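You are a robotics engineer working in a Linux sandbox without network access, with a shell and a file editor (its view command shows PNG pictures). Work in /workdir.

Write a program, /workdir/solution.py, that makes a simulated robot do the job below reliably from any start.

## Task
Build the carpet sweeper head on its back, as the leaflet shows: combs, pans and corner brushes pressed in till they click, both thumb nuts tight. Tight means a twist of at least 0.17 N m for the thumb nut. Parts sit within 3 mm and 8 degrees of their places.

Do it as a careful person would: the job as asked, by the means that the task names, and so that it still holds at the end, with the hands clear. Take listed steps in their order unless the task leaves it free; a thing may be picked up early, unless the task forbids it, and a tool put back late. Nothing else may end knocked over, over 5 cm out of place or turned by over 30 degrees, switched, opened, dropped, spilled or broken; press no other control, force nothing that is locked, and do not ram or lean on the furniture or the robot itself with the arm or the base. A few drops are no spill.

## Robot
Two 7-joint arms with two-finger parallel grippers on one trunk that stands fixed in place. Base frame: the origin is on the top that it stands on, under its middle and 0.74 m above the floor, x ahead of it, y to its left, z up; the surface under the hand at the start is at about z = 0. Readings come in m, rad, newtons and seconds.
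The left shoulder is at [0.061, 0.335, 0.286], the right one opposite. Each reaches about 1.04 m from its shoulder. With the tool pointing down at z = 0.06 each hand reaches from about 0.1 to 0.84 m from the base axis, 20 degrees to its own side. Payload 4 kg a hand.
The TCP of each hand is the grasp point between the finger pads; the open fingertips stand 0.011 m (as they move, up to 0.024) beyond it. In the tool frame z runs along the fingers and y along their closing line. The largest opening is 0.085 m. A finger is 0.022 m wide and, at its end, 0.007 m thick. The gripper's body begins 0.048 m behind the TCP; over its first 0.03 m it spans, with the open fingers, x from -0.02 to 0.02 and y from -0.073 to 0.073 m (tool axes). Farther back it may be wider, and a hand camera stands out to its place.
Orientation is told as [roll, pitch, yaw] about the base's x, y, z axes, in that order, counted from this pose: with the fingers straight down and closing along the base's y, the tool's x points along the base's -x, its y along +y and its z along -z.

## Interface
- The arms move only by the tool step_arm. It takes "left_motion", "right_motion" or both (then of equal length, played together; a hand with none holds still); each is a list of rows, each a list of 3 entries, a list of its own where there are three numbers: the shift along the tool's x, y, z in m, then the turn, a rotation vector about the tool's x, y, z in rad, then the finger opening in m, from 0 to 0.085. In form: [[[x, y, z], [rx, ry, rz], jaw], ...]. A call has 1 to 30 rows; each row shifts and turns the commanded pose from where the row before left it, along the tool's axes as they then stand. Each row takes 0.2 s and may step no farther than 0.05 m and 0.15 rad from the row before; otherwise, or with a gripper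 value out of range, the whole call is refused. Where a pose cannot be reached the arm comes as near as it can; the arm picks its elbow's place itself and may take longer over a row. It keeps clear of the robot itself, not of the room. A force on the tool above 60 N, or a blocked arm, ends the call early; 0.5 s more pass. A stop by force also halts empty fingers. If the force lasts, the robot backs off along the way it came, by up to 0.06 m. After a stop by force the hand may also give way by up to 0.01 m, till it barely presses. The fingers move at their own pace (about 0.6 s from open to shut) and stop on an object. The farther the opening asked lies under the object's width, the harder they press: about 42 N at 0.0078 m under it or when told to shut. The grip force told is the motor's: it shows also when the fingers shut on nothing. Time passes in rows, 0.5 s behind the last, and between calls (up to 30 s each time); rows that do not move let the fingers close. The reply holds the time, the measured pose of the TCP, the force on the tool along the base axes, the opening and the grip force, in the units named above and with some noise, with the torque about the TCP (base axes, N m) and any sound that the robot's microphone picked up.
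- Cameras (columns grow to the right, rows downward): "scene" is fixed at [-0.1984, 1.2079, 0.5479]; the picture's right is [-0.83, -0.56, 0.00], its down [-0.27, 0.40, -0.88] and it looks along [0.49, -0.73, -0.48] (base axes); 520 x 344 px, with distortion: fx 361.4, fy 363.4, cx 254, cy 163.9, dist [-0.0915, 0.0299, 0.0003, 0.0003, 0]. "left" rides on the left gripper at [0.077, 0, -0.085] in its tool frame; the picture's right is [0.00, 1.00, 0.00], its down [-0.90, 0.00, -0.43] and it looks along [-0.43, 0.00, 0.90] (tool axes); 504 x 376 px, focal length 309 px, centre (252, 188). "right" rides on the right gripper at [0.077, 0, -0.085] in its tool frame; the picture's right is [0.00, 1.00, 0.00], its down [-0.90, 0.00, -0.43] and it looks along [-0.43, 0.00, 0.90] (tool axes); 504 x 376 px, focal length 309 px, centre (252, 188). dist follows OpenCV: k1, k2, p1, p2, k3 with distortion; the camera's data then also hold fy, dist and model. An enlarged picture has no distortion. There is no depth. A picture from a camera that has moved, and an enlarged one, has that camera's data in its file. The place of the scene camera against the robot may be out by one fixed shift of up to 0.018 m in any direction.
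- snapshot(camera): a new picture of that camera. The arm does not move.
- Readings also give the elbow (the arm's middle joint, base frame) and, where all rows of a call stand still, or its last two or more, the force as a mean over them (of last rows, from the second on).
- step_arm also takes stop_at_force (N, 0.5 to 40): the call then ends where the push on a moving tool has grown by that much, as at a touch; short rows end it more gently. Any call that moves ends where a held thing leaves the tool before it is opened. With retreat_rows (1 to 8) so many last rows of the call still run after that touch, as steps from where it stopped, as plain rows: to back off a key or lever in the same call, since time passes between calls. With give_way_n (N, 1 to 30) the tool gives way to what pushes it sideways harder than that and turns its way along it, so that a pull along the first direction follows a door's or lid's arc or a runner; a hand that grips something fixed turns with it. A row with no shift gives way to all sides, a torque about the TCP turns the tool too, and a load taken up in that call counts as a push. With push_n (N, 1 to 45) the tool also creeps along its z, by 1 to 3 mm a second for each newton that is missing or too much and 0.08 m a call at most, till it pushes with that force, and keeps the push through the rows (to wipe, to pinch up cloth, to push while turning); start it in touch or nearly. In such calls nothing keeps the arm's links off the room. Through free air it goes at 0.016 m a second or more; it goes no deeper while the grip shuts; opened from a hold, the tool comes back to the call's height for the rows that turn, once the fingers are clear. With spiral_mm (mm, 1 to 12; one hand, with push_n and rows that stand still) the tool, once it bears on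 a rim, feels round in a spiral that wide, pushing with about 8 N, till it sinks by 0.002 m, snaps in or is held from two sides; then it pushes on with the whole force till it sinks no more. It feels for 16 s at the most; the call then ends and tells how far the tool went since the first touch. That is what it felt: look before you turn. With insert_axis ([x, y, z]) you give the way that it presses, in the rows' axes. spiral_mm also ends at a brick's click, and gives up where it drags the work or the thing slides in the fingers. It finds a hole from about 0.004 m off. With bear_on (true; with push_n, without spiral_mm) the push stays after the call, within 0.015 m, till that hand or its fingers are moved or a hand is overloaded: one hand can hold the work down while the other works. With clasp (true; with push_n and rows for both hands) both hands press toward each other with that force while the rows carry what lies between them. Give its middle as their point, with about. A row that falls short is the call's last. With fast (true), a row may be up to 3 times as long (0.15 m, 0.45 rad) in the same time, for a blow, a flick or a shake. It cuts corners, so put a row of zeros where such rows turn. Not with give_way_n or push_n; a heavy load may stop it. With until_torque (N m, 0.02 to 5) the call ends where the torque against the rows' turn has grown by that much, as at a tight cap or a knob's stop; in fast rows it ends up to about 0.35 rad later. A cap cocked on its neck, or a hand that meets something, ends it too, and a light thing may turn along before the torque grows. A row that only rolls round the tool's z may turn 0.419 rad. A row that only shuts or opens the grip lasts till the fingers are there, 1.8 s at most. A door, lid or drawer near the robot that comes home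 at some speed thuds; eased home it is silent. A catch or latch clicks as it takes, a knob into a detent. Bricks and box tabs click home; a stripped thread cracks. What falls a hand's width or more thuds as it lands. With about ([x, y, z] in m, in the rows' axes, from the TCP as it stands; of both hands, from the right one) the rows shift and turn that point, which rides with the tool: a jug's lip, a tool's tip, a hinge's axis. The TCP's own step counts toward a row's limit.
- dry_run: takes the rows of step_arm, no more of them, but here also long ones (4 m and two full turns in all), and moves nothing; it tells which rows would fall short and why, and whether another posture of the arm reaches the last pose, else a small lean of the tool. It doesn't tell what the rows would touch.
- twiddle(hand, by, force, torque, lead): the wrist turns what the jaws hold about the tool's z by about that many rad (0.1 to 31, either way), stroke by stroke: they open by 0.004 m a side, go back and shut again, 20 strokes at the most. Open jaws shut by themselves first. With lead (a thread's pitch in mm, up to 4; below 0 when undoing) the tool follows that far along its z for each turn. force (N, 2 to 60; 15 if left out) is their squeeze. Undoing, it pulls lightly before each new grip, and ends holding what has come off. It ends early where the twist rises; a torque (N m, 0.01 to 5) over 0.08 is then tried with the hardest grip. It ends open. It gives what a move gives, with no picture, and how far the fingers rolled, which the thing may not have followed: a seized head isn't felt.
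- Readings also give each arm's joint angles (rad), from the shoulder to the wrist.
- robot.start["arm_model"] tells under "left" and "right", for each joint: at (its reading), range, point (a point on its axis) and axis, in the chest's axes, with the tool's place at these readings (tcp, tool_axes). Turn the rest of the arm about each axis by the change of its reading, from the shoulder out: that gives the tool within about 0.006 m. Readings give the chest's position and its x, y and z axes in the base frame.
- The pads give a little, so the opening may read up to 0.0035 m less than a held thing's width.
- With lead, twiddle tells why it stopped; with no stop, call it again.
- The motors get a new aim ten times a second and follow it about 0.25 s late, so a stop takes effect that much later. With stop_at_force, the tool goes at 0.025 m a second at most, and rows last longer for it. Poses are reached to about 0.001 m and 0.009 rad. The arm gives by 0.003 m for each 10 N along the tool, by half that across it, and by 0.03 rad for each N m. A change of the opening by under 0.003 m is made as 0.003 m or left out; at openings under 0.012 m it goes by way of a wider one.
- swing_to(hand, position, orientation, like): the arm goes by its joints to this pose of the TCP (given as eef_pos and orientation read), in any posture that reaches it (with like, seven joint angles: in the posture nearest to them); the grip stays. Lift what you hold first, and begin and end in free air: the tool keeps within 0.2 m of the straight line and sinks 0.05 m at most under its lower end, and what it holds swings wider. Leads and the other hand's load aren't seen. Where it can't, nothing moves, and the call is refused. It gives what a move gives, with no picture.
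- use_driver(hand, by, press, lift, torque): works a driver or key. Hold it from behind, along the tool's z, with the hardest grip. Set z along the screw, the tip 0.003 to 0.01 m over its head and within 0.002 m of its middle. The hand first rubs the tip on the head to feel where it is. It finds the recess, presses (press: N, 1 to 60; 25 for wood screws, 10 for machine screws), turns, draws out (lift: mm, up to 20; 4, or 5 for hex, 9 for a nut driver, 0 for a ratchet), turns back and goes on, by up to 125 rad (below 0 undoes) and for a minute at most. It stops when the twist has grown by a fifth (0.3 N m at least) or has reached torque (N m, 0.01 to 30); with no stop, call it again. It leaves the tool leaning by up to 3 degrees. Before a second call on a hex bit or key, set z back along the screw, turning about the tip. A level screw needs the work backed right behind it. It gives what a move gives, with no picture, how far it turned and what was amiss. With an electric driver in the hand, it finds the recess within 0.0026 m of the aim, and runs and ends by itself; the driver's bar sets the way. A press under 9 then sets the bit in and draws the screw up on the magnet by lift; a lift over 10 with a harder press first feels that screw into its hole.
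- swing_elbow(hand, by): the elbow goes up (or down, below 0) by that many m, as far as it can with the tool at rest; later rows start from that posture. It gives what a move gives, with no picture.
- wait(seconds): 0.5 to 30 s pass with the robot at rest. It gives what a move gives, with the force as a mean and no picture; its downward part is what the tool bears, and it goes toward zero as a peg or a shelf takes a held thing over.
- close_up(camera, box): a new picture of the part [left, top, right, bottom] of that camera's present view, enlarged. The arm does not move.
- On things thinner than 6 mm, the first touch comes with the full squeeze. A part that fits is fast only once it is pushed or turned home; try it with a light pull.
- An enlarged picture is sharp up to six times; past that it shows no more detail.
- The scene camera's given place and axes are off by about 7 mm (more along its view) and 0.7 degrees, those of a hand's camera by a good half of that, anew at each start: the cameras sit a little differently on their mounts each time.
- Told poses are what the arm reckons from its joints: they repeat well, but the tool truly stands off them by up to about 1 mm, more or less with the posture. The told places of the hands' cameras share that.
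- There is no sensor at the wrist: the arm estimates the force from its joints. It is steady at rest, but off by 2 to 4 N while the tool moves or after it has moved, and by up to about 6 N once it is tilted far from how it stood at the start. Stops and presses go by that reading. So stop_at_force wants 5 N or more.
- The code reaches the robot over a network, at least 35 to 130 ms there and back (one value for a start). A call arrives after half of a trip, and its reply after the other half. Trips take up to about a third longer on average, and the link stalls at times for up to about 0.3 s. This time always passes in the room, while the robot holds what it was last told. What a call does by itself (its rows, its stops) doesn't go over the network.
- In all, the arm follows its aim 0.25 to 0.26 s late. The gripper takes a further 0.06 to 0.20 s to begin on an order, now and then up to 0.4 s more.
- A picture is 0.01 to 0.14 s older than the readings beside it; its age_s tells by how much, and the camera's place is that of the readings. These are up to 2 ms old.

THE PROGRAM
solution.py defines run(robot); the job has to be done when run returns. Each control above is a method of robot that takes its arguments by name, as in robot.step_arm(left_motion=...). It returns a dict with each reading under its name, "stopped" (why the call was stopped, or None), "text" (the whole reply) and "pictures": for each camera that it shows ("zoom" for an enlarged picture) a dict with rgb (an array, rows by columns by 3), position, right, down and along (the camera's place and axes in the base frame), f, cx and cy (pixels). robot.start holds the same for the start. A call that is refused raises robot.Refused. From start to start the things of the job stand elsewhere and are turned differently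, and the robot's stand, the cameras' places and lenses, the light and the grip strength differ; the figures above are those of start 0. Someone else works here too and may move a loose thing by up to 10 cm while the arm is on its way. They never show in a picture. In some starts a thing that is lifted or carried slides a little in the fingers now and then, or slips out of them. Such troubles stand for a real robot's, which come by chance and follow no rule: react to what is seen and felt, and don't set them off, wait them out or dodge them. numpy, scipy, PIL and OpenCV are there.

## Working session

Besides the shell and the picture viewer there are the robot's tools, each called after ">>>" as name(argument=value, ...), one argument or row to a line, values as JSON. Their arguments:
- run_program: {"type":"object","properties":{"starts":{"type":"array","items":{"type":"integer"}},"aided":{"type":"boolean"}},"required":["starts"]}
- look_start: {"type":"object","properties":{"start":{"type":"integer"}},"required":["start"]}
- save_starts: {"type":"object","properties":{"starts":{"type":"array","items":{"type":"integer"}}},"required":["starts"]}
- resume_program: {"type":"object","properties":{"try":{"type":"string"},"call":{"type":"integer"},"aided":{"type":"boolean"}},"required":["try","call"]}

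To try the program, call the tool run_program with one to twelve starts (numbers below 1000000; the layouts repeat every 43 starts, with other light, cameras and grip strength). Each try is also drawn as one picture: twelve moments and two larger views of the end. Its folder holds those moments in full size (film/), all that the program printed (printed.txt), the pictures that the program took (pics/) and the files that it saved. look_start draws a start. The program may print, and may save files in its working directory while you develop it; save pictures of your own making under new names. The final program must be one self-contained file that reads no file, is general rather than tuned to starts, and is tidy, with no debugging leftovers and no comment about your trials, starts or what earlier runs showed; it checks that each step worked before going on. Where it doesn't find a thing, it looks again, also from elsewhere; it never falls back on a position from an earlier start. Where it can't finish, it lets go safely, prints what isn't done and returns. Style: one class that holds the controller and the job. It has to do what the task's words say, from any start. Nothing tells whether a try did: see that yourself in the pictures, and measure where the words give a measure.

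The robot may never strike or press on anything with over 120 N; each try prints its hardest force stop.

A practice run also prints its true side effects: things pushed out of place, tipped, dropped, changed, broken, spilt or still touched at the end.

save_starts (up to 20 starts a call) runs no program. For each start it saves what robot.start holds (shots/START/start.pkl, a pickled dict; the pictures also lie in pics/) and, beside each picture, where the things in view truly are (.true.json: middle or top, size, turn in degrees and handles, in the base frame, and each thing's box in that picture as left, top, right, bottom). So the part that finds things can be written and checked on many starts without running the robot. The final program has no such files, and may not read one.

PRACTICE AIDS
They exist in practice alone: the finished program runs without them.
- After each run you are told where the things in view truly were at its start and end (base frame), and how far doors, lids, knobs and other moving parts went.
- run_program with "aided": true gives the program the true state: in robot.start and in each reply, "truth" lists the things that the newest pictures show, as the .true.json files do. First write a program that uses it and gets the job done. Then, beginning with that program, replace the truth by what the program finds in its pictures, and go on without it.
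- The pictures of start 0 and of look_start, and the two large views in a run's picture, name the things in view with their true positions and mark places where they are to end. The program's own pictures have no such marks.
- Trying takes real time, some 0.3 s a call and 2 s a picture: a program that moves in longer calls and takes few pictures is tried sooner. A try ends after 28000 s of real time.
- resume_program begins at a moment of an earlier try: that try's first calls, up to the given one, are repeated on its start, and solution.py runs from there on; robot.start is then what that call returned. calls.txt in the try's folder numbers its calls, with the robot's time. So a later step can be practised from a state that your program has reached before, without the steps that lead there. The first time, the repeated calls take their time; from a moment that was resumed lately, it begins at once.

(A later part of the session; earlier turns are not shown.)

```bash
cd /workdir; ls; du -sh runs/* | tail -30; wc -l src/*
```

```text
dev
pics
runs
shots
solution.py
src
start0
v
104M	runs/033_start16
87M	runs/033_start17
97M	runs/033_start20
100M	runs/033_start23
81M	runs/033_start24
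98M	runs/033_start25
89M	runs/033_start26
97M	runs/033_start27
98M	runs/033_start28
95M	runs/033_start29
98M	runs/033_start30
85M	runs/033_start5
105M	runs/034_start31
103M	runs/034_start32
94M	runs/034_start33
111M	runs/034_start34
84M	runs/034_start35
491M	runs/034_start36
96M	runs/034_start37
96M	runs/034_start39
94M	runs/034_start44
120M	runs/034_start51
101M	runs/034_start56
131M	runs/034_start81
   193 src/1_geom.py
    94 src/2_models.py
   277 src/3_vision.py
   331 src/4_finding.py
   395 src/5_planning.py
   775 src/6_builder.py
  2065 total
```

```bash
cd /workdir; cat src/5_planning.py
```

```text
# ---------------------------------------------------------------- reach

SHOULDER = {hand: np.array([0.06, 0.33 * SIDE[hand], 0.286]) for hand in HANDS}
UPPER_ARM, FOREARM, WRIST = 0.4208, 0.3143, 0.3095
NEAREST, FARTHEST = 0.249, 0.727
CARRY_HEIGHT = 0.082
BEARINGS = (1.25, 0.42, -0.42, -1.25)
DETOURS = sorted(product((0, 0.04, 0.1, 0.2, 0.3), (0, 0.05, 0.1, 0.17, 0.25, -0.06),
                         (0, 0.07, -0.07), (0, 0.07, -0.07)),
                 key=lambda detour: np.abs(detour) @ (2, 1, 1, 1))


def excess(value, easy, limit):
    """A cost that is 0 up to the easy value, climbs steeply near the limit and is infinite beyond it."""
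    share = np.maximum((value - easy) / (limit - easy), 0)
    return np.where(share > 1, np.inf, share ** 2 + 2 * share ** 16)


def strain(hand, tools):
    """How awkward each of these tool poses is for the arm with its elbow up; infinite out of reach."""
    x, y, z, position = np.moveaxis(tools[..., :3, :], -1, 0)
    wrist = position - WRIST * z - SHOULDER[hand]
    span, out = norm(wrist, axis=-1), norm(wrist[..., :2], axis=-1)
    pitch = np.arctan2(out, wrist[..., 2]) + np.arccos(
        np.clip((span ** 2 + FOREARM ** 2 - UPPER_ARM ** 2) / (2 * span * FOREARM), -1, 1))
    forearm = np.concatenate([wrist[..., :2] * (np.sin(pitch) / out)[..., None], np.cos(pitch)[..., None]], -1)
    bend = np.arccos(np.clip((forearm * z).sum(-1), -1, 1))
    twist = np.arctan2((forearm * y).sum(-1), (forearm * x).sum(-1))
    neighbour = norm((wrist + SHOULDER[hand] - SHOULDER[OTHER[hand]])[..., :2], axis=-1)
    return (excess(span, 0.68, FARTHEST) + excess(span, 0.29, NEAREST) + excess(neighbour, 0.24, 0.175)
            + excess(bend, 1.7, 1.98) + excess(bend, 0.5, 0.25)
            + 2 * excess(np.abs(twist), 1.4, 2.85) + excess(np.abs(np.arctan2(wrist[..., 1], wrist[..., 0])), 1.9, 2.5)
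            + 2 * excess(np.arccos(np.clip(-z[..., 2], -1, 1)), 0, 1.3))


def to_polar(hand, tool):
    """The wrist's radius, bearing and height about the shoulder, and the tool's lean and twist against that bearing."""
    wrist = apply(tool, (0, 0, -WRIST)) - SHOULDER[hand]
    bearing = np.arctan2(wrist[1], wrist[0])
    turned = spin(z=-bearing) @ tool @ DOWN
    quaternion = Rotation.from_matrix(turned[:3, :3]).as_quat()
    twist = wrap(2 * np.arctan2(quaternion[2], quaternion[3]))
    return np.array([norm(wrist[:2]), bearing, wrist[2], *turn_of(turned @ spin(z=-twist))[:2], twist])


def from_polar(hand, polar):
    radius, bearing, height, lean_x, lean_y, twist = polar
    return (pose(SHOULDER[hand], (0, 0, bearing)) @ pose((radius, 0, height), (lean_x, lean_y, 0)) @ spin(z=twist)
            @ DOWN @ shift(z=WRIST))


def in_span(polar, margin):
    """The polar pose with its radius brought within the arm's span."""
    least, most = (np.sqrt(max(span ** 2 - polar[2] ** 2, 0.04)) for span in (NEAREST + margin, FARTHEST - margin))
    return np.r_[np.clip(polar[0], least, most), polar[1:]]


def reachable(hand, tool, margin=0.004):
    return from_polar(hand, in_span(to_polar(hand, tool), margin))


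def route(hand, start, goal, rise, inward, *asides):
    """Tool poses from start to goal: up, inwards and more upright, round the shoulder, then out and down again."""
    a, b = to_polar(hand, start), to_polar(hand, goal)
    top = max(a[2], b[2]) + rise
    corners = [in_span(np.r_[end[0] - inward, end[1] + aside / end[0], top,
                             end[3:5] * max(0, 1 - (top - end[2]) / 0.25), end[5]],
                       0.012) for end, aside in zip((a, b), asides)]
    for here, there in zip([a] + corners, corners + [b]):
        change = there - here
        count = max(norm(change[:3] * (1, max(here[0], there[0]), 1)) / 0.042, norm(change[3:]) / 0.12)
        for t in np.linspace(0, 1, int(count + 0.9) + 1)[1:]:
            yield from_polar(hand, here + t * change)


def in_sight(tool, points):
    """The share of the points that lie in the hand camera's field of view."""
    local = apply(inv(tool @ NOMINAL_MOUNT), points)
    return np.mean((np.abs(local[:, :2]) < local[:, 2:] * (0.78, 0.58)).all(1))


def lookout(hand, bearing, radius=0.43):
    """A high tool pose from which the camera looks straight down on the table, at that bearing counted outwards."""
    camera = pose((*SHOULDER[hand][:2], 0.53), (0, 0, SIDE[hand] * bearing)) @ shift(x=radius) @ DOWN @ spin(z=PI / 2)
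    return reachable(hand, camera @ inv(NOMINAL_MOUNT), 0.02)


def vantages(hand, point, distance, things, earlier):
    """Tool poses in reach, each with its cost, from which the camera has a steep and free view of a point."""
    random, count = np.random.default_rng(len(earlier)), 1500
    cameras = np.tile(np.eye(4), (count, 1, 1))
    cameras[:, :3, :3] = (Rotation.from_rotvec(random.normal(size=(count, 3)) * (0.3, 0.3, 0))
                          * Rotation.from_rotvec(np.outer(random.uniform(-PI, PI, count), (0, 0, 1)))).as_matrix()
    ways, stretch = cameras[:, :3, 2].copy(), random.uniform(1, 1.4, count)
    cameras[:, :3, 3] = point + distance * stretch[:, None] * ways
    tools = cameras @ DOWN @ inv(NOMINAL_MOUNT)
    costs = 0.5 * strain(hand, tools) + excess(np.arccos(ways[:, 2]), 0.1, 0.75) + stretch
    for view in earlier:
        before = view.camera[:3, 3] - point
        costs += 6 * np.maximum(0.65 - norm(ways - before / norm(before), axis=1), 0)
    for thing in things:
        if thing.kind not in SHAPES:
            costs += 5 * crosses(BULKS[thing.kind], apply(inv(thing.frame), cameras[:, :3, 3]),
                                 apply(inv(thing.frame), point), 0.015)
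    return [(costs[k], tools[k]) for k in np.argsort(costs)[:60] if costs[k] < np.inf]


# ---------------------------------------------------------------- clearance

LEEWAY = 0.001
MARGINS = {"leaflet": 0.004, "wall": 0.004, "fence": 0.004, "robot": 0.006, "housing": 0.0, "rack": 0.0, "cradle": 0.0}


def clearance(points, things, table=True):
    """The distance from each point to the nearest thing, less that thing's margin, up to 0.05 m."""
    nearest = np.full(len(points), 0.05)
    for thing in things:
        shape, local = BULKS[thing.kind], apply(inv(thing.frame), points)
        close = ((local > shape.low - 0.05) & (local < shape.high + 0.05)).all(1)
        if close.any():
            away = distance(shape, local[close]) - MARGINS.get(thing.kind, 0.0005)
            nearest[close] = np.minimum(nearest[close], away)
    return np.minimum(nearest, points[:, 2]) if table else nearest


def crowding(tool, width, slack, things, leeway=0.0):
    """How cramped the hand is as it comes in along its fingers and grips; infinite where it would touch."""
    cost = 0.0
    for opening, back in ((width, 0), (width + 2 * slack, 0), (width + 2 * slack, 0.03)):
        hand, at = gripper(round(opening / MM)), tool @ shift(z=-back)
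        for points, easy, limit in ((hand.fingers, 0.002, 0.0005), (hand.links, 0.02, 0.003),
                                    (hand.body, 0.045, 0.002)):
            cost += excess(clearance(apply(at, points), things).min() + leeway, easy, limit) / 3
            if cost == np.inf:
                return cost
    return cost


# ---------------------------------------------------------------- grasps

ACROSS, LENGTHWISE = np.eye(4), spin(z=PI / 2)


def grips(kind, points, turns, width, depths, leans, slack, cost=0.0):
    """Ways to hold a part: at a point, leaning about the closing line, the fingertips' low corner a depth below it.

    From a cost of 2 on, a grip can't seat its part; from 4 on, it can't stand it upright on the table either.
    """
    found, hand = [], gripper(round(width) + 3)
    for point, turn, depth, lean in product(points, turns, depths, [0] + [s * lean for lean in leans for s in BOTH]):
        corner = -np.sign(lean) * 0.011
        tool = (pose(np.multiply(point, MM)) @ turn @ DOWN @ shift(corner * max(0, 1 - abs(lean) / 0.8), 0, depth * MM)
                @ spin(y=lean) @ shift(-corner, 0, -fingertip(width * MM)))
        if distance(BULKS[kind], apply(tool, np.r_[hand.fingers, hand.links])).min() > 0.0005:
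            found.append(Record(tool=tool, width=width * MM, slack=slack * MM,
                                cost=cost + 0.01 * norm(point[:2]) + 0.5 * (1 - depth / depths[0]) + 5 * (lean < -0.7)))
    return found


def tipped(*angles):
    return [spin(y=s * angle) for angle in angles for s in BOTH]


SIDEWAYS = [spin(x=s * PI / 2) @ spin(z=turn) for s in BOTH for turn in (0, PI)]
LEANS = (0.15, 0.3, 0.45, 0.6, 0.8)
GRIPS = {
    "comb": grips("comb", [(x, 0, 28) for x in (0, -25, 25)], [ACROSS], 3, [14], LEANS, 4)
    + grips("comb", [(x, 0, 2) for x in (83.5, 81)], SIDEWAYS, 4, [4.5, 3], LEANS, 4)
    + grips("comb", [(x, 0, 19) for x in (-55, 55)], SIDEWAYS, 37.5, [3, 0.5], LEANS[1::2], 4, cost=2)
    + grips("comb", [(x, 0, 2) for x in (-55, 55)], [spin(x=PI)], 13.9, [4], LEANS[1::2], 4, cost=2),
    "pan": grips("pan", [(0, 0, 30)], [LENGTHWISE], 6, [12, 5], LEANS, 4)
    + grips("pan", [(0, 0, 20)], [ACROSS], 37, [8], LEANS, 4, cost=0.5)
    + grips("pan", [(x, 0, 16.2) for x in (-60, 60)], SIDEWAYS, 32.4, [4], LEANS[1::2], 4, cost=2)
    + grips("pan", [(x, 0, 8) for x in (-60, 60)], [spin(x=PI)], 33, [6], LEANS[1::2], 4, cost=2),
    "wheel": grips("wheel", [(0, 0, 16)], [LENGTHWISE], 12.5, [8, 4.5, 2], [], 3)
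    + grips("wheel", [(0, 0, 0)], tipped(0.6, 0.85), 46.4, [2], [], 4, cost=3)
    + grips("wheel", [(0, 0, 0)], tipped(1.2, PI / 2), 46.4, [4, 1], [], 4, cost=5),
    "roller": grips("roller", [(0, 0, 0)], [ACROSS], 17.2, [4], LEANS, 2)
    + grips("roller", [(s * 40, 0, 0) for s in BOTH], [ACROSS], 41, [6], LEANS, 3, cost=1),
    "guard": grips("guard", [(0, y, 4) for y in (0, -48, 48)], [LENGTHWISE], 29, [2.6], LEANS, 3)
    + grips("guard", [(0, y, 4) for y in (0, -65, 65)], [LENGTHWISE], 29, [0.5], LEANS[1::2], 4, cost=2)
    + grips("guard", [(0, y, 4) for y in (-55, 55)], [turn @ LENGTHWISE for turn in tipped(PI / 2)],
            7.6, [2], LEANS[1::2], 4, cost=2),
    "nut": grips("nut", [(0, 0, 5.5)], [ACROSS], 24, [3.1], LEANS + (1.05,), 4)
    + grips("nut", [(0, 0, 5.25)], tipped(2.1, 2.36), 24, [4], [], 3, cost=5)
    + grips("nut", [(0, 0, 5.25)], tipped(PI / 2, PI), 24, [3], [], 3, cost=8),
    "housing": grips("housing", [(x, s * 96.4, 42) for x in (0, -50, 50) for s in BOTH],
                     [ACROSS], 3.2, [10, 4], LEANS, 4)
    + grips("housing", [(135, s * 80, 38) for s in BOTH], [ACROSS, spin(z=PI)], 29.7, [8], LEANS, 3, cost=2),
    "brush": grips("brush", [(0, 0, 6)], [ACROSS], 27.8, [3.5], LEANS + (1.05,), 3)
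    + grips("brush", [(0, 0, 5)], tipped(2.1, 2.36), 27.8, [4], [], 3, cost=5)
    + grips("brush", [(0, 0, 5)], tipped(PI / 2, PI), 27.8, [5], [], 3, cost=8),
}
HALF_TURNS = np.array([np.eye(4), spin(z=PI)])
ROLLS = np.array([turn @ spin(x=roll) for turn in HALF_TURNS for roll in PI / 18 * np.arange(36)])
TURNS = np.array([spin(z=turn) for turn in PI / 12 * np.arange(24)])
SYMMETRIES = {"comb": HALF_TURNS, "pan": HALF_TURNS, "guard": HALF_TURNS, "wheel": ROLLS, "roller": ROLLS,
              "nut": TURNS, "brush": TURNS, "housing": HALF_TURNS}
FLIPS = {kind: np.array([np.eye(4)] + [shift(z=shape.high[2] + shape.low[2]) @ spin(x=PI)] * (kind in ("guard", "nut")))
         for kind, shape in SHAPES.items()}
ABOUT_X = [spin(x=turn) for turn in PI / 2 * np.arange(4)]
VARIANTS = {"comb": ABOUT_X, "pan": ABOUT_X, "guard": [np.eye(4)], "roller": [np.eye(4)],
            "nut": ABOUT_X[:2] + tipped(PI / 2), "brush": ABOUT_X + tipped(PI / 2),
            "wheel": [np.eye(4)] + [turn @ spin(y=0.3) for turn in ABOUT_X]}
SEATING = dict({kind: [grip for grip in ways if grip.cost < 2] for kind, ways in GRIPS.items()}, nut=GRIPS["nut"][:1])


def holds(hand, kind, frame, grip):
    """The equivalent poses of a part at that place, with the strain of holding it so there and above it."""
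    frames = frame @ SYMMETRIES[kind]
    tools = frames @ grip.tool
    return frames, strain(hand, tools) + strain(hand, shift(z=0.05) @ tools)


def repeats(hand, tools, shunned):
    """A cost for each tool pose near one at which something went wrong for that hand, and more if it is alike."""
    alike = [np.abs(tools - tool)[:, :3] < (0.2, 0.2, 0.2, 0.02) for failed, tool in shunned if failed == hand]
    return sum(2 * same[..., 3].all(1) + 1.5 * same.all((1, 2)) for same in alike)


def best_hold(hand, kind, frame, grip, things, shunned=(), leeway=0.0):
    """The cheapest clear way to hold a part at that place: its cost and the part's equivalent pose."""
    frames, costs = holds(hand, kind, frame, grip)
    costs += repeats(hand, frames @ grip.tool, shunned)
    best = np.inf, None
    for k in np.argsort(costs):
        if costs[k] >= best[0]:
            break
        cost = costs[k] + crowding(frames[k] @ grip.tool, grip.width, grip.slack, things, leeway)
        best = (cost, frames[k]) if cost < best[0] else best
    return best


def best_grip(kind, places, things, shunned=(), hands=HANDS, ways=None):
    """The cheapest hand and grip that suit a part at all of these places; without any, the cost is infinite."""
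    options = [(grip.cost + sum(holds(hand, kind, place, grip)[1].min() for place in places), hand, grip)
               for hand in hands for grip in ways or GRIPS[kind]]
    best = Record(cost=np.inf)
    for least, hand, grip in sorted(options, key=lambda option: option[0]):
        if least >= best.cost:
            break
        found = [best_hold(hand, kind, place, grip, things, shunned) for place in places]
        cost = grip.cost + sum(cost for cost, _ in found)
        if cost < best.cost:
            best = Record(cost=cost, hand=hand, grip=grip, frames=[frame for _, frame in found])
    return best


def screwing_arc(hand, place, grip, things):
    """The pose in which to set a nut on its stud, and how far the hand can turn it from there."""
    frames, costs = holds(hand, "nut", place, grip)
    costs += [crowding(frame @ grip.tool, grip.width, grip.slack, things, LEEWAY) for frame in frames]
    cost, first, steps = min((costs[first - np.arange(steps + 2)].max() - 0.3 * steps, first, steps)
                             for first in range(len(frames)) for steps in range(4, 10))
    return (frames[first], steps * PI / 12) if cost < np.inf and abs(grip.tool[2, 2]) > 0.995 else (None, 0)


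def find_room(housing, home, seats, things, shunned):
    """If a seat is hardly in reach, a grip on the housing and the pose near home that mends it best; else None."""
    def cost_at(frame):
        move = frame @ inv(housing.frame)
        around = [Record(kind=thing.kind, frame=move @ thing.frame)
                  if thing is housing or thing.base is housing else thing
                  for thing in things + [housing]]
        return max(best_grip(seat.kind, [frame @ seat.place], around, ways=SEATING[seat.kind]).cost for seat in seats)

    present = cost_at(housing.frame)
    if present < 6:
        return None
    outline, others = SKINS["housing"][::20], [thing for thing in things if thing.base is not housing]
    room = min(0.004, clearance(apply(housing.frame, outline), others, table=False).min() - 0.001)
    options = []
    for way, angle, turn in product((0.013, 0.026, 0.04, 0.06, 0.08), PI / 6 * np.arange(12), (0, -0.3, 0.3)):
        frame, toll = shift(way * np.cos(angle), way * np.sin(angle)) @ home @ spin(z=turn), 60 * way + 6 * abs(turn)
        if clearance(apply(frame, outline), others, table=False).min() > room:
            options.append((toll + cost_at(frame), toll, frame))
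    for cost, toll, frame in sorted(options, key=lambda option: option[0]):
        if cost - toll < present - 3:
            plan = drag_plan(housing, frame, things, shunned)
            if plan:
                return plan
    return None


def drag_plan(housing, frame, things, shunned):
    """A grip by which the housing can be dragged to that pose, or None."""
    move = frame @ inv(housing.frame)
    riders = [Record(kind=thing.kind, frame=move @ thing.frame) for thing in things if thing.base is housing]
    around = riders + [thing for thing in things if thing.base is not housing]
    ways = [(hand, grip, turn) for hand in HANDS for grip in GRIPS["housing"] for turn in HALF_TURNS]
    best = None
    for hand, grip, turn in ways:
        here, there = (place @ turn @ grip.tool for place in (housing.frame, frame))
        cost = grip.cost + repeats(hand, here[None], shunned) + sum(strain(hand, tool)
                                                                    for tool in (here, there, shift(z=0.05) @ here))
        if cost < (best.cost if best else np.inf):
            cost += crowding(here, grip.width, grip.slack, things) + crowding(there, grip.width, grip.slack, around)
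            if cost < (best.cost if best else np.inf):
                best = Record(cost=cost, hand=hand, grip=grip, frames=[housing.frame @ turn], goal=frame)
    return best


def find_meeting(giver, given, kind, grip, things, shunned):
    """Tool poses in the air at which both hands hold a part, the giver by its present grip; or None."""
    taker, best = OTHER[giver], None
    frames = np.tile(np.eye(4), (12000, 1, 1))
    frames[:, :3, :3] = Rotation.random(len(frames), 0).as_matrix()
    frames[:, :3, 3] = np.random.default_rng(0).uniform((0.24, -0.08, 0.17), (0.42, 0.08, 0.24), (len(frames), 3))
    giving = frames @ given.tool
    mine, theirs = (np.vstack([hand.fingers, hand.links, hand.body])
                    for hand in (gripper(round(way.width / MM) + 10) for way in (given, grip)))
    mine = cKDTree(apply(given.tool, mine))
    for symmetry in SYMMETRIES[kind]:
        if mine.query(apply(symmetry @ grip.tool, theirs))[0].min() < (0.012 if kind == "wheel" else 0.02):
            continue
        taking = frames @ symmetry @ grip.tool
        apart = SIDE[giver] * ((giving - taking) @ (0, 0, -WRIST, 1))[:, 1]
        costs = (strain(giver, giving) + strain(taker, taking) + excess(apart, 0.42, 0.25)
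                 + repeats(taker, taking, shunned)
                 + strain(giver, giving @ shift(z=-0.1)) + strain(taker, taking @ shift(z=-0.11)))
        for k in np.argsort(costs)[:5]:
            cost = (costs[k] + crowding(giving[k], given.width, 0.04, things)
                    + crowding(taking[k], grip.width, 0.04, things))
            if cost < (best.cost if best else np.inf):
                best = Record(cost=cost, grip=grip, giver=giving[k], taker=taking[k])
    return best


def find_relay(hand, kind, grip, rest, seat, things, views):
    """A bare spot amid the kit where the hand can put its part down in that resting pose, to be taken anew; or None.

    An upright part must be able to go from there straight to its seat.
    """
    random = np.random.default_rng(len(things))
    tips = apply(rest @ grip.tool, gripper(round(grip.width / MM)).fingers)[:, 2].min()
    drop = shift(z=np.clip(0.001 - tips, 0, 0.006))
    kit = np.array([thing.frame[:2, 3] for thing in things if thing.kind in SHAPES])
    trials = np.c_[random.choice(kit, 2500) + random.uniform(-0.2, 0.2, (2500, 2)), random.uniform(-PI, PI, 2500)]
    trials = trials[(trials[:, 0] > 0.08) & (trials[:, 0] < 0.62) & (np.abs(trials[:, 1] - seat[1, 3]) < 0.5)]
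    body = apply(rest, SKINS[kind][::1 + len(SKINS[kind]) // 30])
    room = clearance(placed(trials, body).reshape(-1, 3), things, table=False).reshape(len(trials), -1).min(1)
    trials, room = trials[room > 0.012], room[room > 0.012]
    if not len(trials):
        return None
    ground = placed(trials, np.r_[body * (1, 1, 0), probes(kind, 0)[1]])
    bare = np.max([coverage([view], "bare", ground) for view in views], axis=0)
    frames = np.array([pose((x, y, 0), (0, 0, yaw)) @ rest for x, y, yaw in trials])[:, None]
    if rest[2, 2] > 0.9:
        takers = [taker for taker in HANDS if best_grip(kind, [seat], things, (), [taker], SEATING[kind]).cost < np.inf]
        ways, onward = SEATING[kind], [seat]
    else:
        takers, ways, onward = HANDS, [way for way in GRIPS[kind] if way.cost < (4 if rest[2, 2] > -0.9 else 8)], []
    handiest = min(ways, key=lambda way: way.cost + (rest @ SYMMETRIES[kind] @ way.tool)[:, 2, 2].min())
    costs = (excess(room, 0.06, 0.012) + excess(bare, 1, 0.9) + norm(trials[:, :2] - seat[:2, 3], axis=1)
             + holds(hand, kind, frames, grip)[1].min(1)
             + np.min([holds(taker, kind, frames, handiest)[1].min(1) for taker in takers] + [room + np.inf], 0))
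    for k in np.argsort(costs)[:15]:
        cost, frame = best_hold(hand, kind, drop @ frames[k, 0], grip, things)
        if cost + costs[k] < np.inf and best_grip(kind, [frames[k, 0], *onward], things, (),
                                                  takers, ways).cost < np.inf:
            return frame
    return None


# ---------------------------------------------------------------- the job

def seats(kind, xs, ys, z):
    return [Record(kind=kind, place=shift(x * MM, y * MM, z * MM)) for x in xs for y in ys]


LEAFLET = (seats("comb", [0], [-47, 47], 4), seats("pan", [0], [-75.7, 75.7], 4),
           seats("wheel", [-100.2, 100.2], [-52, 52], 40), seats("roller", [0], [-22.5, 22.5], 40),
           seats("guard", [-100.2, 100.2], [0], 44), seats("nut", [-100.2, 100.2], [0], 52),
           seats("brush", [-135, 135], [-80, 80], 44))
STOCK = {"cradle": 1, "pan": 2, "comb": 2, "rack": 1, "guard": 2, "nut": 2, "brush": 4}
BASES = ("housing", "rack", "cradle")
LAID_IN = ("wheel", "roller", "guard")
ENTRIES = {"comb": (0.044, 0.009), "pan": (0.044, 0.009), "wheel": (0.030, 0.010), "roller": (0.026, 0.010),
           "guard": (0.022,), "nut": (0.013,), "brush": (0.014,)}
TIPPED_RESTS = {"brush": [resting("brush", PI / 2), resting("brush", PI)],
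                "nut": [resting("nut", PI / 2), resting("nut", PI)],
                "wheel": [shift(z=0.0132) @ spin(y=PI / 2)]}
PROBES = np.array([(0, 0), (0, 0), (1.5, 0), (-1.5, 0), (0, 1.4), (0, -1.4)]) * MM
PUSHES = (10, 16, 22, 28, 34, 40, 44, 47)
TIGHT, WHOLE_THREAD, WRIST_STOP = 0.33, 50, 2.75
OPEN, NARROWEST = 0.085, 0.013
GIVE = np.array([0.00015, 0.00015, 0.0004])
ON_BASE = (0.0015, 0.001, 0.001, 0.002, 0.01, 0.01)
LEANING = (0.002, 0.002, 0.0003, 0.03, 0.03, 0.03)
STAYED = (0.0007, 0.0007, 0.0003, 0.002, 0.002, 0.005)
GRIPPED = (0.0008, 0.0003, 0.0002, 0.003, 0.004, 0.004)
SLID = (0.0002, 0.0002, 0.003, 0.002, 0.02, 0.002)
ASKEW = (0.004, 0.0003, 0.005, 0.004, 0.15, 0.004)
TUMBLED = (0.002, 0.001, 0.002, 0.03, 0.06, 0.03)
PASSED = (0.003, 0.002, 0.003, 0.01, 0.04, 0.01)
```

```bash
cd /workdir; sed -n 1,400p src/6_builder.py
```

```text
class Trouble(Exception):
    """A step went wrong and may be tried again."""


class Refusal(Trouble):
    """The robot refused a call."""


class SweeperBuilder:
    """Drives both arms, keeps track of the things on the table, and does the job."""

    def __init__(self, robot):
        self.robot, self.state, self.sounds = robot, robot.start, ""
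        self.jaw = dict.fromkeys(HANDS, OPEN)
        self.mount = dict.fromkeys(HANDS, NOMINAL_MOUNT)
        self.held = dict.fromkeys(HANDS)
        self.things, self.overview, self.shunned = [new_thing("robot", np.eye(4))], [], []
        self.housing = self.home = None

    # ------------------------------------------------------------ moving

    def ask(self, control, **arguments):
        try:
            reply = getattr(self.robot, control)(**arguments)
        except self.robot.Refused as refusal:
            raise Refusal(f"{control} was refused: {refusal}") from None
        self.sounds += str(reply.get("heard", ""))
        return reply

    def call(self, control, **arguments):
        """Use a control that gives readings, and notice a part that has left the fingers. Gives why it stopped."""
        self.state = self.ask(control, **arguments)
        for hand, part in self.held.items():
            if part and self.jaw[hand] == 0 and self.opening(hand) < 0.4 * part.width:
                self.give_up_hold(hand, self.tool(hand) @ part.tool_part)
                self.lose(part, f"slipped out of the {hand} hand")
        return self.state["stopped"] or ("out of reach" if "out of reach" in self.state["text"] else None)

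    def tool(self, hand):
        turn = Rotation.from_euler("xyz", self.state[f"{hand}_orientation"]).as_rotvec()
        return pose(self.state[f"{hand}_eef_pos"], turn) @ READING_ZERO

    def opening(self, hand):
        return self.state[f"{hand}_opening"]

    def force(self, hand):
        return np.array(self.state.get(f"{hand}_mean force", self.state[f"{hand}_ft_force"]))

    def rows(self, hand, poses, pace=1.0):
        """Rows that lead the tool from where it stands through these poses."""
        rows, last = [], self.tool(hand)
        for goal in poses:
            step = inv(last) @ goal
            way, turn = step[:3, 3], turn_of(step)
            count = int(max(norm(way) / 0.049, norm(turn) / 0.147) / pace) + 1
            rows += [[(way @ pose(turn=turn * k / count)[:3, :3] / count).tolist(), (turn / count).tolist(),
                      self.jaw[hand]]
                     for k in range(count)]
            last = goal
        return rows

    def move(self, hand, *poses, pace=1.0, rest=0, **options):
        """Go through the poses in straight lines, then rest some rows. Gives the reason if the move was stopped."""
        rows = self.rows(hand, poses, pace) + [[[0, 0, 0], [0, 0, 0], self.jaw[hand]]] * rest
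        for k in range(0, len(rows), 30):
            stopped = self.call("step_arm", **{f"{hand}_motion": rows[k:k + 30]}, **options)
            if stopped:
                return stopped
        return None

    def go(self, hand, *poses, **options):
        """A move through free air."""
        if self.move(hand, *poses, **options):
            raise Trouble(f"the {hand} hand was stopped on its way")

    def settle(self, hand, goal, across=0.0005, along=0.0015):
        """Correct the small rest of a move until the tool reads as standing that near the goal."""
        for gain in (1, 0.7, 0.7, 0.5, 0.5, 0.5):
            miss = inv(self.tool(hand)) @ goal
            if max(norm(miss[:2, 3]), 0.08 * norm(turn_of(miss))) < across and abs(miss[2, 3]) < along:
                return
            self.go(hand, self.tool(hand) @ pose(gain * miss[:3, 3], gain * turn_of(miss)), pace=0.3, rest=1)
        if norm((inv(goal) @ self.tool(hand))[:3, 3]) > 0.003:
            raise Trouble(f"the {hand} hand fell short")

    def feel(self, hand, goal, pace=0.1):
        """Move gently towards the goal. Tells whether the hand met something."""
        return self.move(hand, goal, pace=pace, stop_at_force=8) is not None

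    def bear(self, hand, push, unloaded):
        """Shift the arm's aim so that it bears straight down with that force; unloaded is its reading in the air."""
        self.move(hand, pose((self.force(hand) - unloaded - (0, 0, push)) * GIVE) @ self.tool(hand), rest=3)

    def touch_down(self, hand, depth):
        """Lower the held part until it bears lightly, by that depth at most. Gives the force read before."""
        self.move(hand, rest=3)
        unloaded = self.force(hand)
        if self.feel(hand, shift(z=-depth) @ self.tool(hand), pace=0.04):
            self.bear(hand, 3, unloaded)
        return unloaded

    def set_jaw(self, hand, opening):
        self.jaw[hand] = float(min(opening, OPEN))
        self.move(hand, rest=2)

    def back_off(self, hand, way=0.045, pace=0.25):
        """Draw the hand back along its fingers."""
        self.move(hand, reachable(hand, self.tool(hand) @ shift(z=-way), 0), pace=pace, rest=1)

    def swept(self, hand):
        """Points on the hand and on what it holds, in the tool's frame."""
        part = self.held[hand]
        shape = gripper(round((part.width if part else self.jaw[hand]) / MM))
        return np.vstack([shape.fingers[::7], shape.links[::3], shape.body]
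                         + ([apply(part.tool_part, SKINS[part.kind][::5])] if part else []))

    def aloft(self, hand, tool):
        """That tool pose, raised until the hand and its load are at carrying height."""
        return reachable(hand, shift(z=max(0, CARRY_HEIGHT - apply(tool, self.swept(hand))[:, 2].min())) @ tool)

    def room(self, hand, tool):
        """How far the hand and its load would be from the nearest thing."""
        return clearance(apply(tool, self.swept(hand)), self.placed()).min()

    def clear_path(self, hand, goal):
        """The shortest way to the goal, at carrying height or over it, that is clear and suits the arm; or None."""
        start, unfit = self.aloft(hand, self.tool(hand)), []
        needed = min(0.015, self.room(hand, start) - 0.002, self.room(hand, goal) - 0.002)
        for detour in DETOURS:
            if len(unfit) < 6 and all(norm(np.subtract(detour, other)) > 0.09 for other in unfit):
                path = [start] + [self.aloft(hand, tool) for tool in route(hand, start, goal, *detour)][:-1]
                if all(self.room(hand, tool) > needed for tool in path[::3] + path[1::3] + path[2::3]):
                    if self.in_reach(hand, path + [goal]):
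                        return path + [goal]
                    unfit.append(detour)
        return None

    def travel(self, hand, goal):
        """Go to a pose through free air. If the arm has wound itself up, unfold it and begin again."""
        if not self.held[hand]:
            self.jaw[hand] = OPEN
        for wound in (False, True):
            if wound:
                self.unfold(hand)
            path = self.clear_path(hand, goal)
            if path and not self.move(hand, *path, rest=1):
                return
            if path and self.state["stopped"]:
                raise Trouble(f"the {hand} hand was stopped on its way")
        raise Trouble(f"the {hand} hand has no clear way")

    def in_reach(self, hand, path):
        some = path[:-1:1 + len(path) // 20] + path[-1:]
        return "fall short" not in self.ask("dry_run", **{f"{hand}_motion": self.rows(hand, some, pace=20)})["text"]

    def parked(self, hand):
        return gap(self.tool(hand), lookout(hand, BEARINGS[0])) < 0.03

    def park(self, hand):
        """Take a hand out of the other's way, high on its own side."""
        if not self.parked(hand):
            self.travel(hand, lookout(hand, BEARINGS[0]))

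    def unfold(self, hand):
        """Raise a hand and swing its arm from any posture to a lookout on its own side, elbow up."""
        self.move(hand, shift(-0.03, 0, max(0, 0.38 - self.tool(hand)[2, 3])) @ self.tool(hand))
        here = SIDE[hand] * to_polar(hand, self.tool(hand))[1]
        for bearing in sorted(BEARINGS, key=lambda bearing: abs(bearing - here - 0.8) if self.housing else -bearing):
            goal = lookout(hand, bearing)
            orientation = Rotation.from_matrix((goal @ inv(READING_ZERO))[:3, :3]).as_euler("xyz")
            with suppress(Refusal):
                return self.call("swing_to", hand=hand, position=goal[:3, 3].tolist(), orientation=orientation.tolist(),
                                 like=[-bearing, 0.1, 0, 1.6, 0, 1.0, 0])
        raise Trouble(f"the {hand} arm can't be unfolded")

    def withdraw(self):
        """After trouble, draw the empty hands back from whatever they touch, and lift a held part clear."""
        for hand in sorted(HANDS, key=lambda hand: self.held[hand] is not None):
            if self.held[hand]:
                self.go(hand, self.aloft(hand, self.tool(hand)), pace=0.25)
            elif not self.parked(hand):
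                if self.jaw[hand] == 0:
                    self.set_jaw(hand, max(NARROWEST, self.opening(hand) + 0.006))
                self.move(hand, reachable(hand, self.tool(hand) @ shift(z=-0.045), 0), pace=0.25, stop_at_force=20)

    # ------------------------------------------------------------ what is where

    def add(self, thing):
        self.things.append(thing)
        return thing

    def placed(self, but=None):
        """The things whose places are known."""
        return [thing for thing in self.things
                if thing is not but and not (thing.lost or thing.base and thing.base.lost)]

    def loose(self, kind):
        return [thing for thing in self.things if thing.kind == kind and not thing.seat]

    def vacant(self, seats):
        return [seat for seat in seats if not any(thing.seat is seat for thing in self.things)]

    def relocate(self, thing, frame):
        """Note a thing's new place; what it bears goes along."""
        for rider in self.things:
            if rider.base is thing:
                rider.frame = frame @ inv(thing.frame) @ rider.frame
        thing.frame = frame

    def lose(self, thing, how="is not in its place"):
        thing.lost, thing.base, thing.seat = True, None, None
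        thing.mistaken.append(thing.frame)
        raise Trouble(f"the {thing.kind} {how}")

    # ------------------------------------------------------------ seeing

    def look(self, hand):
        picture = self.ask("snapshot", camera=hand)["pictures"][hand]
        return make_view(picture, self.tool(hand), self.mount[hand], self.opening(hand))

    def look_from(self, hand, tool):
        self.park(OTHER[hand])
        self.travel(hand, tool)
        return self.look(hand)

    def look_at(self, point, distance, earlier=()):
        """A picture of a point from about that distance, and from another side than these views."""
        options = [(cost + 0.5 * self.parked(hand), hand, tool) for hand in HANDS
                   for cost, tool in vantages(hand, point, distance, self.placed(), earlier)]
        for _, hand, tool in sorted(options, key=lambda option: option[0]):
            if self.room(hand, tool) > 0.03:
                return self.look_from(hand, tool)
        raise Trouble("there is no place to look from")

    def blockers(self, view, thing):
        """What may hide a thing in a picture."""
        found = bulks(other for other in self.placed(thing) if gap(other.frame, thing.frame) < 0.25)
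        for hand, part in self.held.items():
            if part and part is not thing:
                found.append((BULKS[part.kind], self.tool(hand) @ part.tool_part))
            if not self.parked(hand) and gap(self.tool(hand), view.tool) > 0:
                found.append((gripper(round(self.opening(hand) / MM)).shape, self.tool(hand)))
        return found

    def calibrate(self, hand, views):
        """Find how the camera sits on the hand from where the open fingers show in its pictures."""
        fingers = Record(**vars(views[0]))
        fingers.image, fingers.camera = np.mean([view.image for view in views], axis=0), NOMINAL_MOUNT
        fingers.hand = OPEN_PADS, shift(z=-1)
        error, _ = align(OPEN_PADS, np.eye(4), [fingers], [0.004] * 3 + [0.007] * 3, NOMINAL_MOUNT)
        self.mount[hand] = inv(error) @ NOMINAL_MOUNT
        for view in views:
            view.camera = view.tool @ self.mount[hand]

    def survey(self):
        """Look over the whole table and find the kit. What isn't seen counts as lost, to be searched for."""
        self.things, self.overview = self.things[:1], []
        for hand in sorted(HANDS, key=lambda hand: -SIDE[hand] * self.tool(hand)[1, 3]):
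            self.unfold(hand)
            self.park(hand)
        for hand in HANDS:
            views = [self.look_from(hand, lookout(hand, bearing)) for bearing in BEARINGS]
            self.calibrate(hand, views)
            self.overview += views
        self.housing, = self.take_stock("housing", 1, shift(x=0.4), 1.2)
        if self.housing.lost:
            self.find_again(self.housing)
        self.home = self.housing.frame
        leaflet = self.add(new_thing("leaflet", find_leaflet(self.overview, self.home)))
        self.add(new_thing("wall", shift(x=leaflet.frame[0, 3])))
        for kind, count in STOCK.items():
            for thing in self.take_stock(kind, count, self.home, 0.5 if count == 1 else 0.75):
                for part, frame in contents(kind, thing.frame):
                    self.add(new_thing(part, frame, base=thing))
        spread = [thing.frame[1, 3] for thing in self.things if thing.kind in SHAPES]
        self.add(new_thing("fence", shift(y=max(spread) + 0.22)))
        self.add(new_thing("fence", shift(y=min(spread) - 0.22) @ spin(z=PI)))

    def take_stock(self, kind, count, near, within):
        found = sightings(kind, self.overview, TILTS[kind] if kind == "comb" else [0], self.placed(), near, within)
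        if kind == "rack":
            found.sort(key=lambda rack: -rack.quality - min(
                likeness(*wheel, self.overview) for wheel in contents(kind, rack.frame)))
        things = [new_thing(kind, sighting.frame) for sighting in found[:count]]
        things += [new_thing(kind, near, lost=True) for _ in range(count - len(things))]
        return [self.add(thing) for thing in things]

    def sweep(self, point):
        """Pictures for a search: one round that point, then of the whole table from the nearest lookouts on."""
        yield self.look_at(point, 0.42)
        posts = [(hand, lookout(hand, bearing, radius))
                 for radius in (0.43, 0.66) for hand in HANDS for bearing in BEARINGS]
        for hand, tool in sorted(posts, key=lambda post: gap(post[1] @ NOMINAL_MOUNT, pose(point))):
            with suppress(Trouble):
                if self.room(hand, tool) > 0.02:
                    yield self.look_from(hand, tool)

    def find_again(self, thing):
        """Search for a lost thing, asking less of a match the longer it takes."""
        def merit(sighting):
            misses = sum(gap(sighting.frame, frame) < 0.01 for frame in thing.mistaken)
            return sighting.quality - 0.3 * gap(sighting.frame, thing.frame) - 0.07 * misses

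        kind, found, examined = thing.kind, [], []
        for count, view in enumerate(self.sweep(thing.frame[:3, 3])):
            if kind in BASES:
                for sighting in sightings(kind, [view], [0], self.placed(), thing.frame, 1.0):
                    frame = min(sighting.frame @ HALF_TURNS, key=lambda at: norm(turn_of(inv(at) @ thing.frame)))
                    found.append(new_thing(kind, frame))
                    found[-1].quality = sighting.quality
            else:
                fresh = [stray for stray in strays(kind, view, self.placed())
                         if merit(stray) > 0.3 and all(gap(stray.frame, frame) > 0.025 for frame in examined)]
                for stray in sorted(fresh, key=merit, reverse=True)[:2]:
                    if max(map(merit, found), default=0) < 0.6:
                        examined.append(stray.frame)
                        found.append(self.examine(kind, stray.frame[:3, 3]))
            best = max(found, key=merit, default=None)
            if best and merit(best) > 0.52 - 0.015 * count:
                thing.lost, thing.base, thing.seat, thing.propped = False, best.base, best.seat, best.propped
                return self.relocate(thing, best.frame)
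        raise Trouble(f"the {kind} was not found")

    def examine(self, kind, point):
        """Look closely at a point from three sides, and tell how a part of that kind would lie there."""
        views, niches = [], []
        for _ in range(3):
            views.append(self.look_at(point, 0.25, views))
        for base in self.placed():
            if base.kind in BASES and clearance(point[None], [base], table=False)[0] < 0.05:
                view = max(views, key=lambda view: shown_share(view, apply(base.frame, SHAPES[base.kind].filling)))
                frame, share = measure(base.kind, base.frame, view, 1, self.blockers(view, base))
                self.relocate(base, frame if share > 0.5 else base.frame)
                niches += [new_thing(kind, at, base) for part, at in contents(base.kind, base.frame) if part == kind]
        for seat in self.vacant([seat for step in LEAFLET for seat in step if seat.kind == kind]):
            place = self.housing.frame @ seat.place
            if kind in LAID_IN:
                niches.append(new_thing(kind, place, self.housing, seat))
            elif kind == "nut":
                niches += [new_thing(kind, place @ shift(z=z), self.housing) for z in (0.001, 0.003, 0.005)]
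            else:
                niches.append(new_thing(kind, place @ shift(z=0.003), propped=True))
        return identify(kind, views, point, self.placed(), niches)

    def track(self, view, thing):
        """Measure anew a thing that rests on the table, on a base that has just been measured, or anyhow."""
        blockers = self.blockers(view, thing)
        if thing.base:
            frame, quality = fit_edges(thing.kind, thing.frame, [view], ON_BASE, blockers, thing.frame)
        elif thing.propped:
            frame, quality = fit_edges(thing.kind, thing.frame, [view], LEANING, blockers)
        else:
            rest = levelled(thing.kind, thing.frame)
            frame, quality = measure(thing.kind, rest, view, 1, blockers)
            wider, better = measure(thing.kind, rest, view, 4, blockers)
            if better > quality + 0.05:
                frame, quality = wider, better
        if quality < (0.3 if thing.kind == "brush" or thing.propped else 0.4 if thing.base else 0.5):
            self.lose(thing)
        self.relocate(thing, frame if thing.base or thing.propped else levelled(thing.kind, frame))
        thing.mistaken = []

    def check_hold(self, hand, view):
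        """See by its tracing whether the held part has slid in the fingers, and note where it now lies."""
        part = self.held[hand]
        expected, about = view.tool @ part.tool_part, plumb(view.tool)
        frame, share = align(part.tracing, expected, [view], SLID, about)
        if share < 0.7:
            askew, better = align(part.tracing, expected, [view], ASKEW, about)
            if better > share + 0.08:
                frame, share = askew, better
        if share < 0.35:
            part.regrip = True
            raise Trouble(f"the {part.kind} is not seen as it was gripped")
        part.tool_part = inv(view.tool) @ frame

    # ------------------------------------------------------------ handling parts

    def plan(self, part, seat):
        """How to take a part: so that it can go straight to its seat, or else in the easiest way."""
        kind, others, place = part.kind, self.placed(part), self.housing.frame @ seat.place
        plans = [best_grip(kind, [part.frame, place], others, self.shunned, ways=SEATING[kind])]
        for hand in HANDS if plans[0].cost > 8 else ():
            plans.append(best_grip(kind, [part.frame], others, self.shunned, [hand]))
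            plans[-1].cost += 8 + min(5, best_grip(kind, [place], others, self.shunned,
                                                   [OTHER[hand]], SEATING[kind]).cost)
        return min(plans, key=lambda plan: plan.cost)

    def fetch(self, seats):
        """Pick up the part that is easiest to bring to one of these seats."""
        parts = self.loose(seats[0].kind)
        for part in parts:
            if part.base is self.housing:
                return self.finish_nut(part, seats)
        parts = [part for part in parts if part.propped] or parts
        plans = [[self.plan(part, seat) for seat in seats] for part in parts]
        costs = np.array([[min(plan.cost, 99) for plan in row] for row in plans])
        i, j = min(zip(*linear_sum_assignment(costs)), key=lambda pair: costs[pair])
        if plans[i][j].cost == np.inf:
            self.lose(parts[i], "is out of reach")
```

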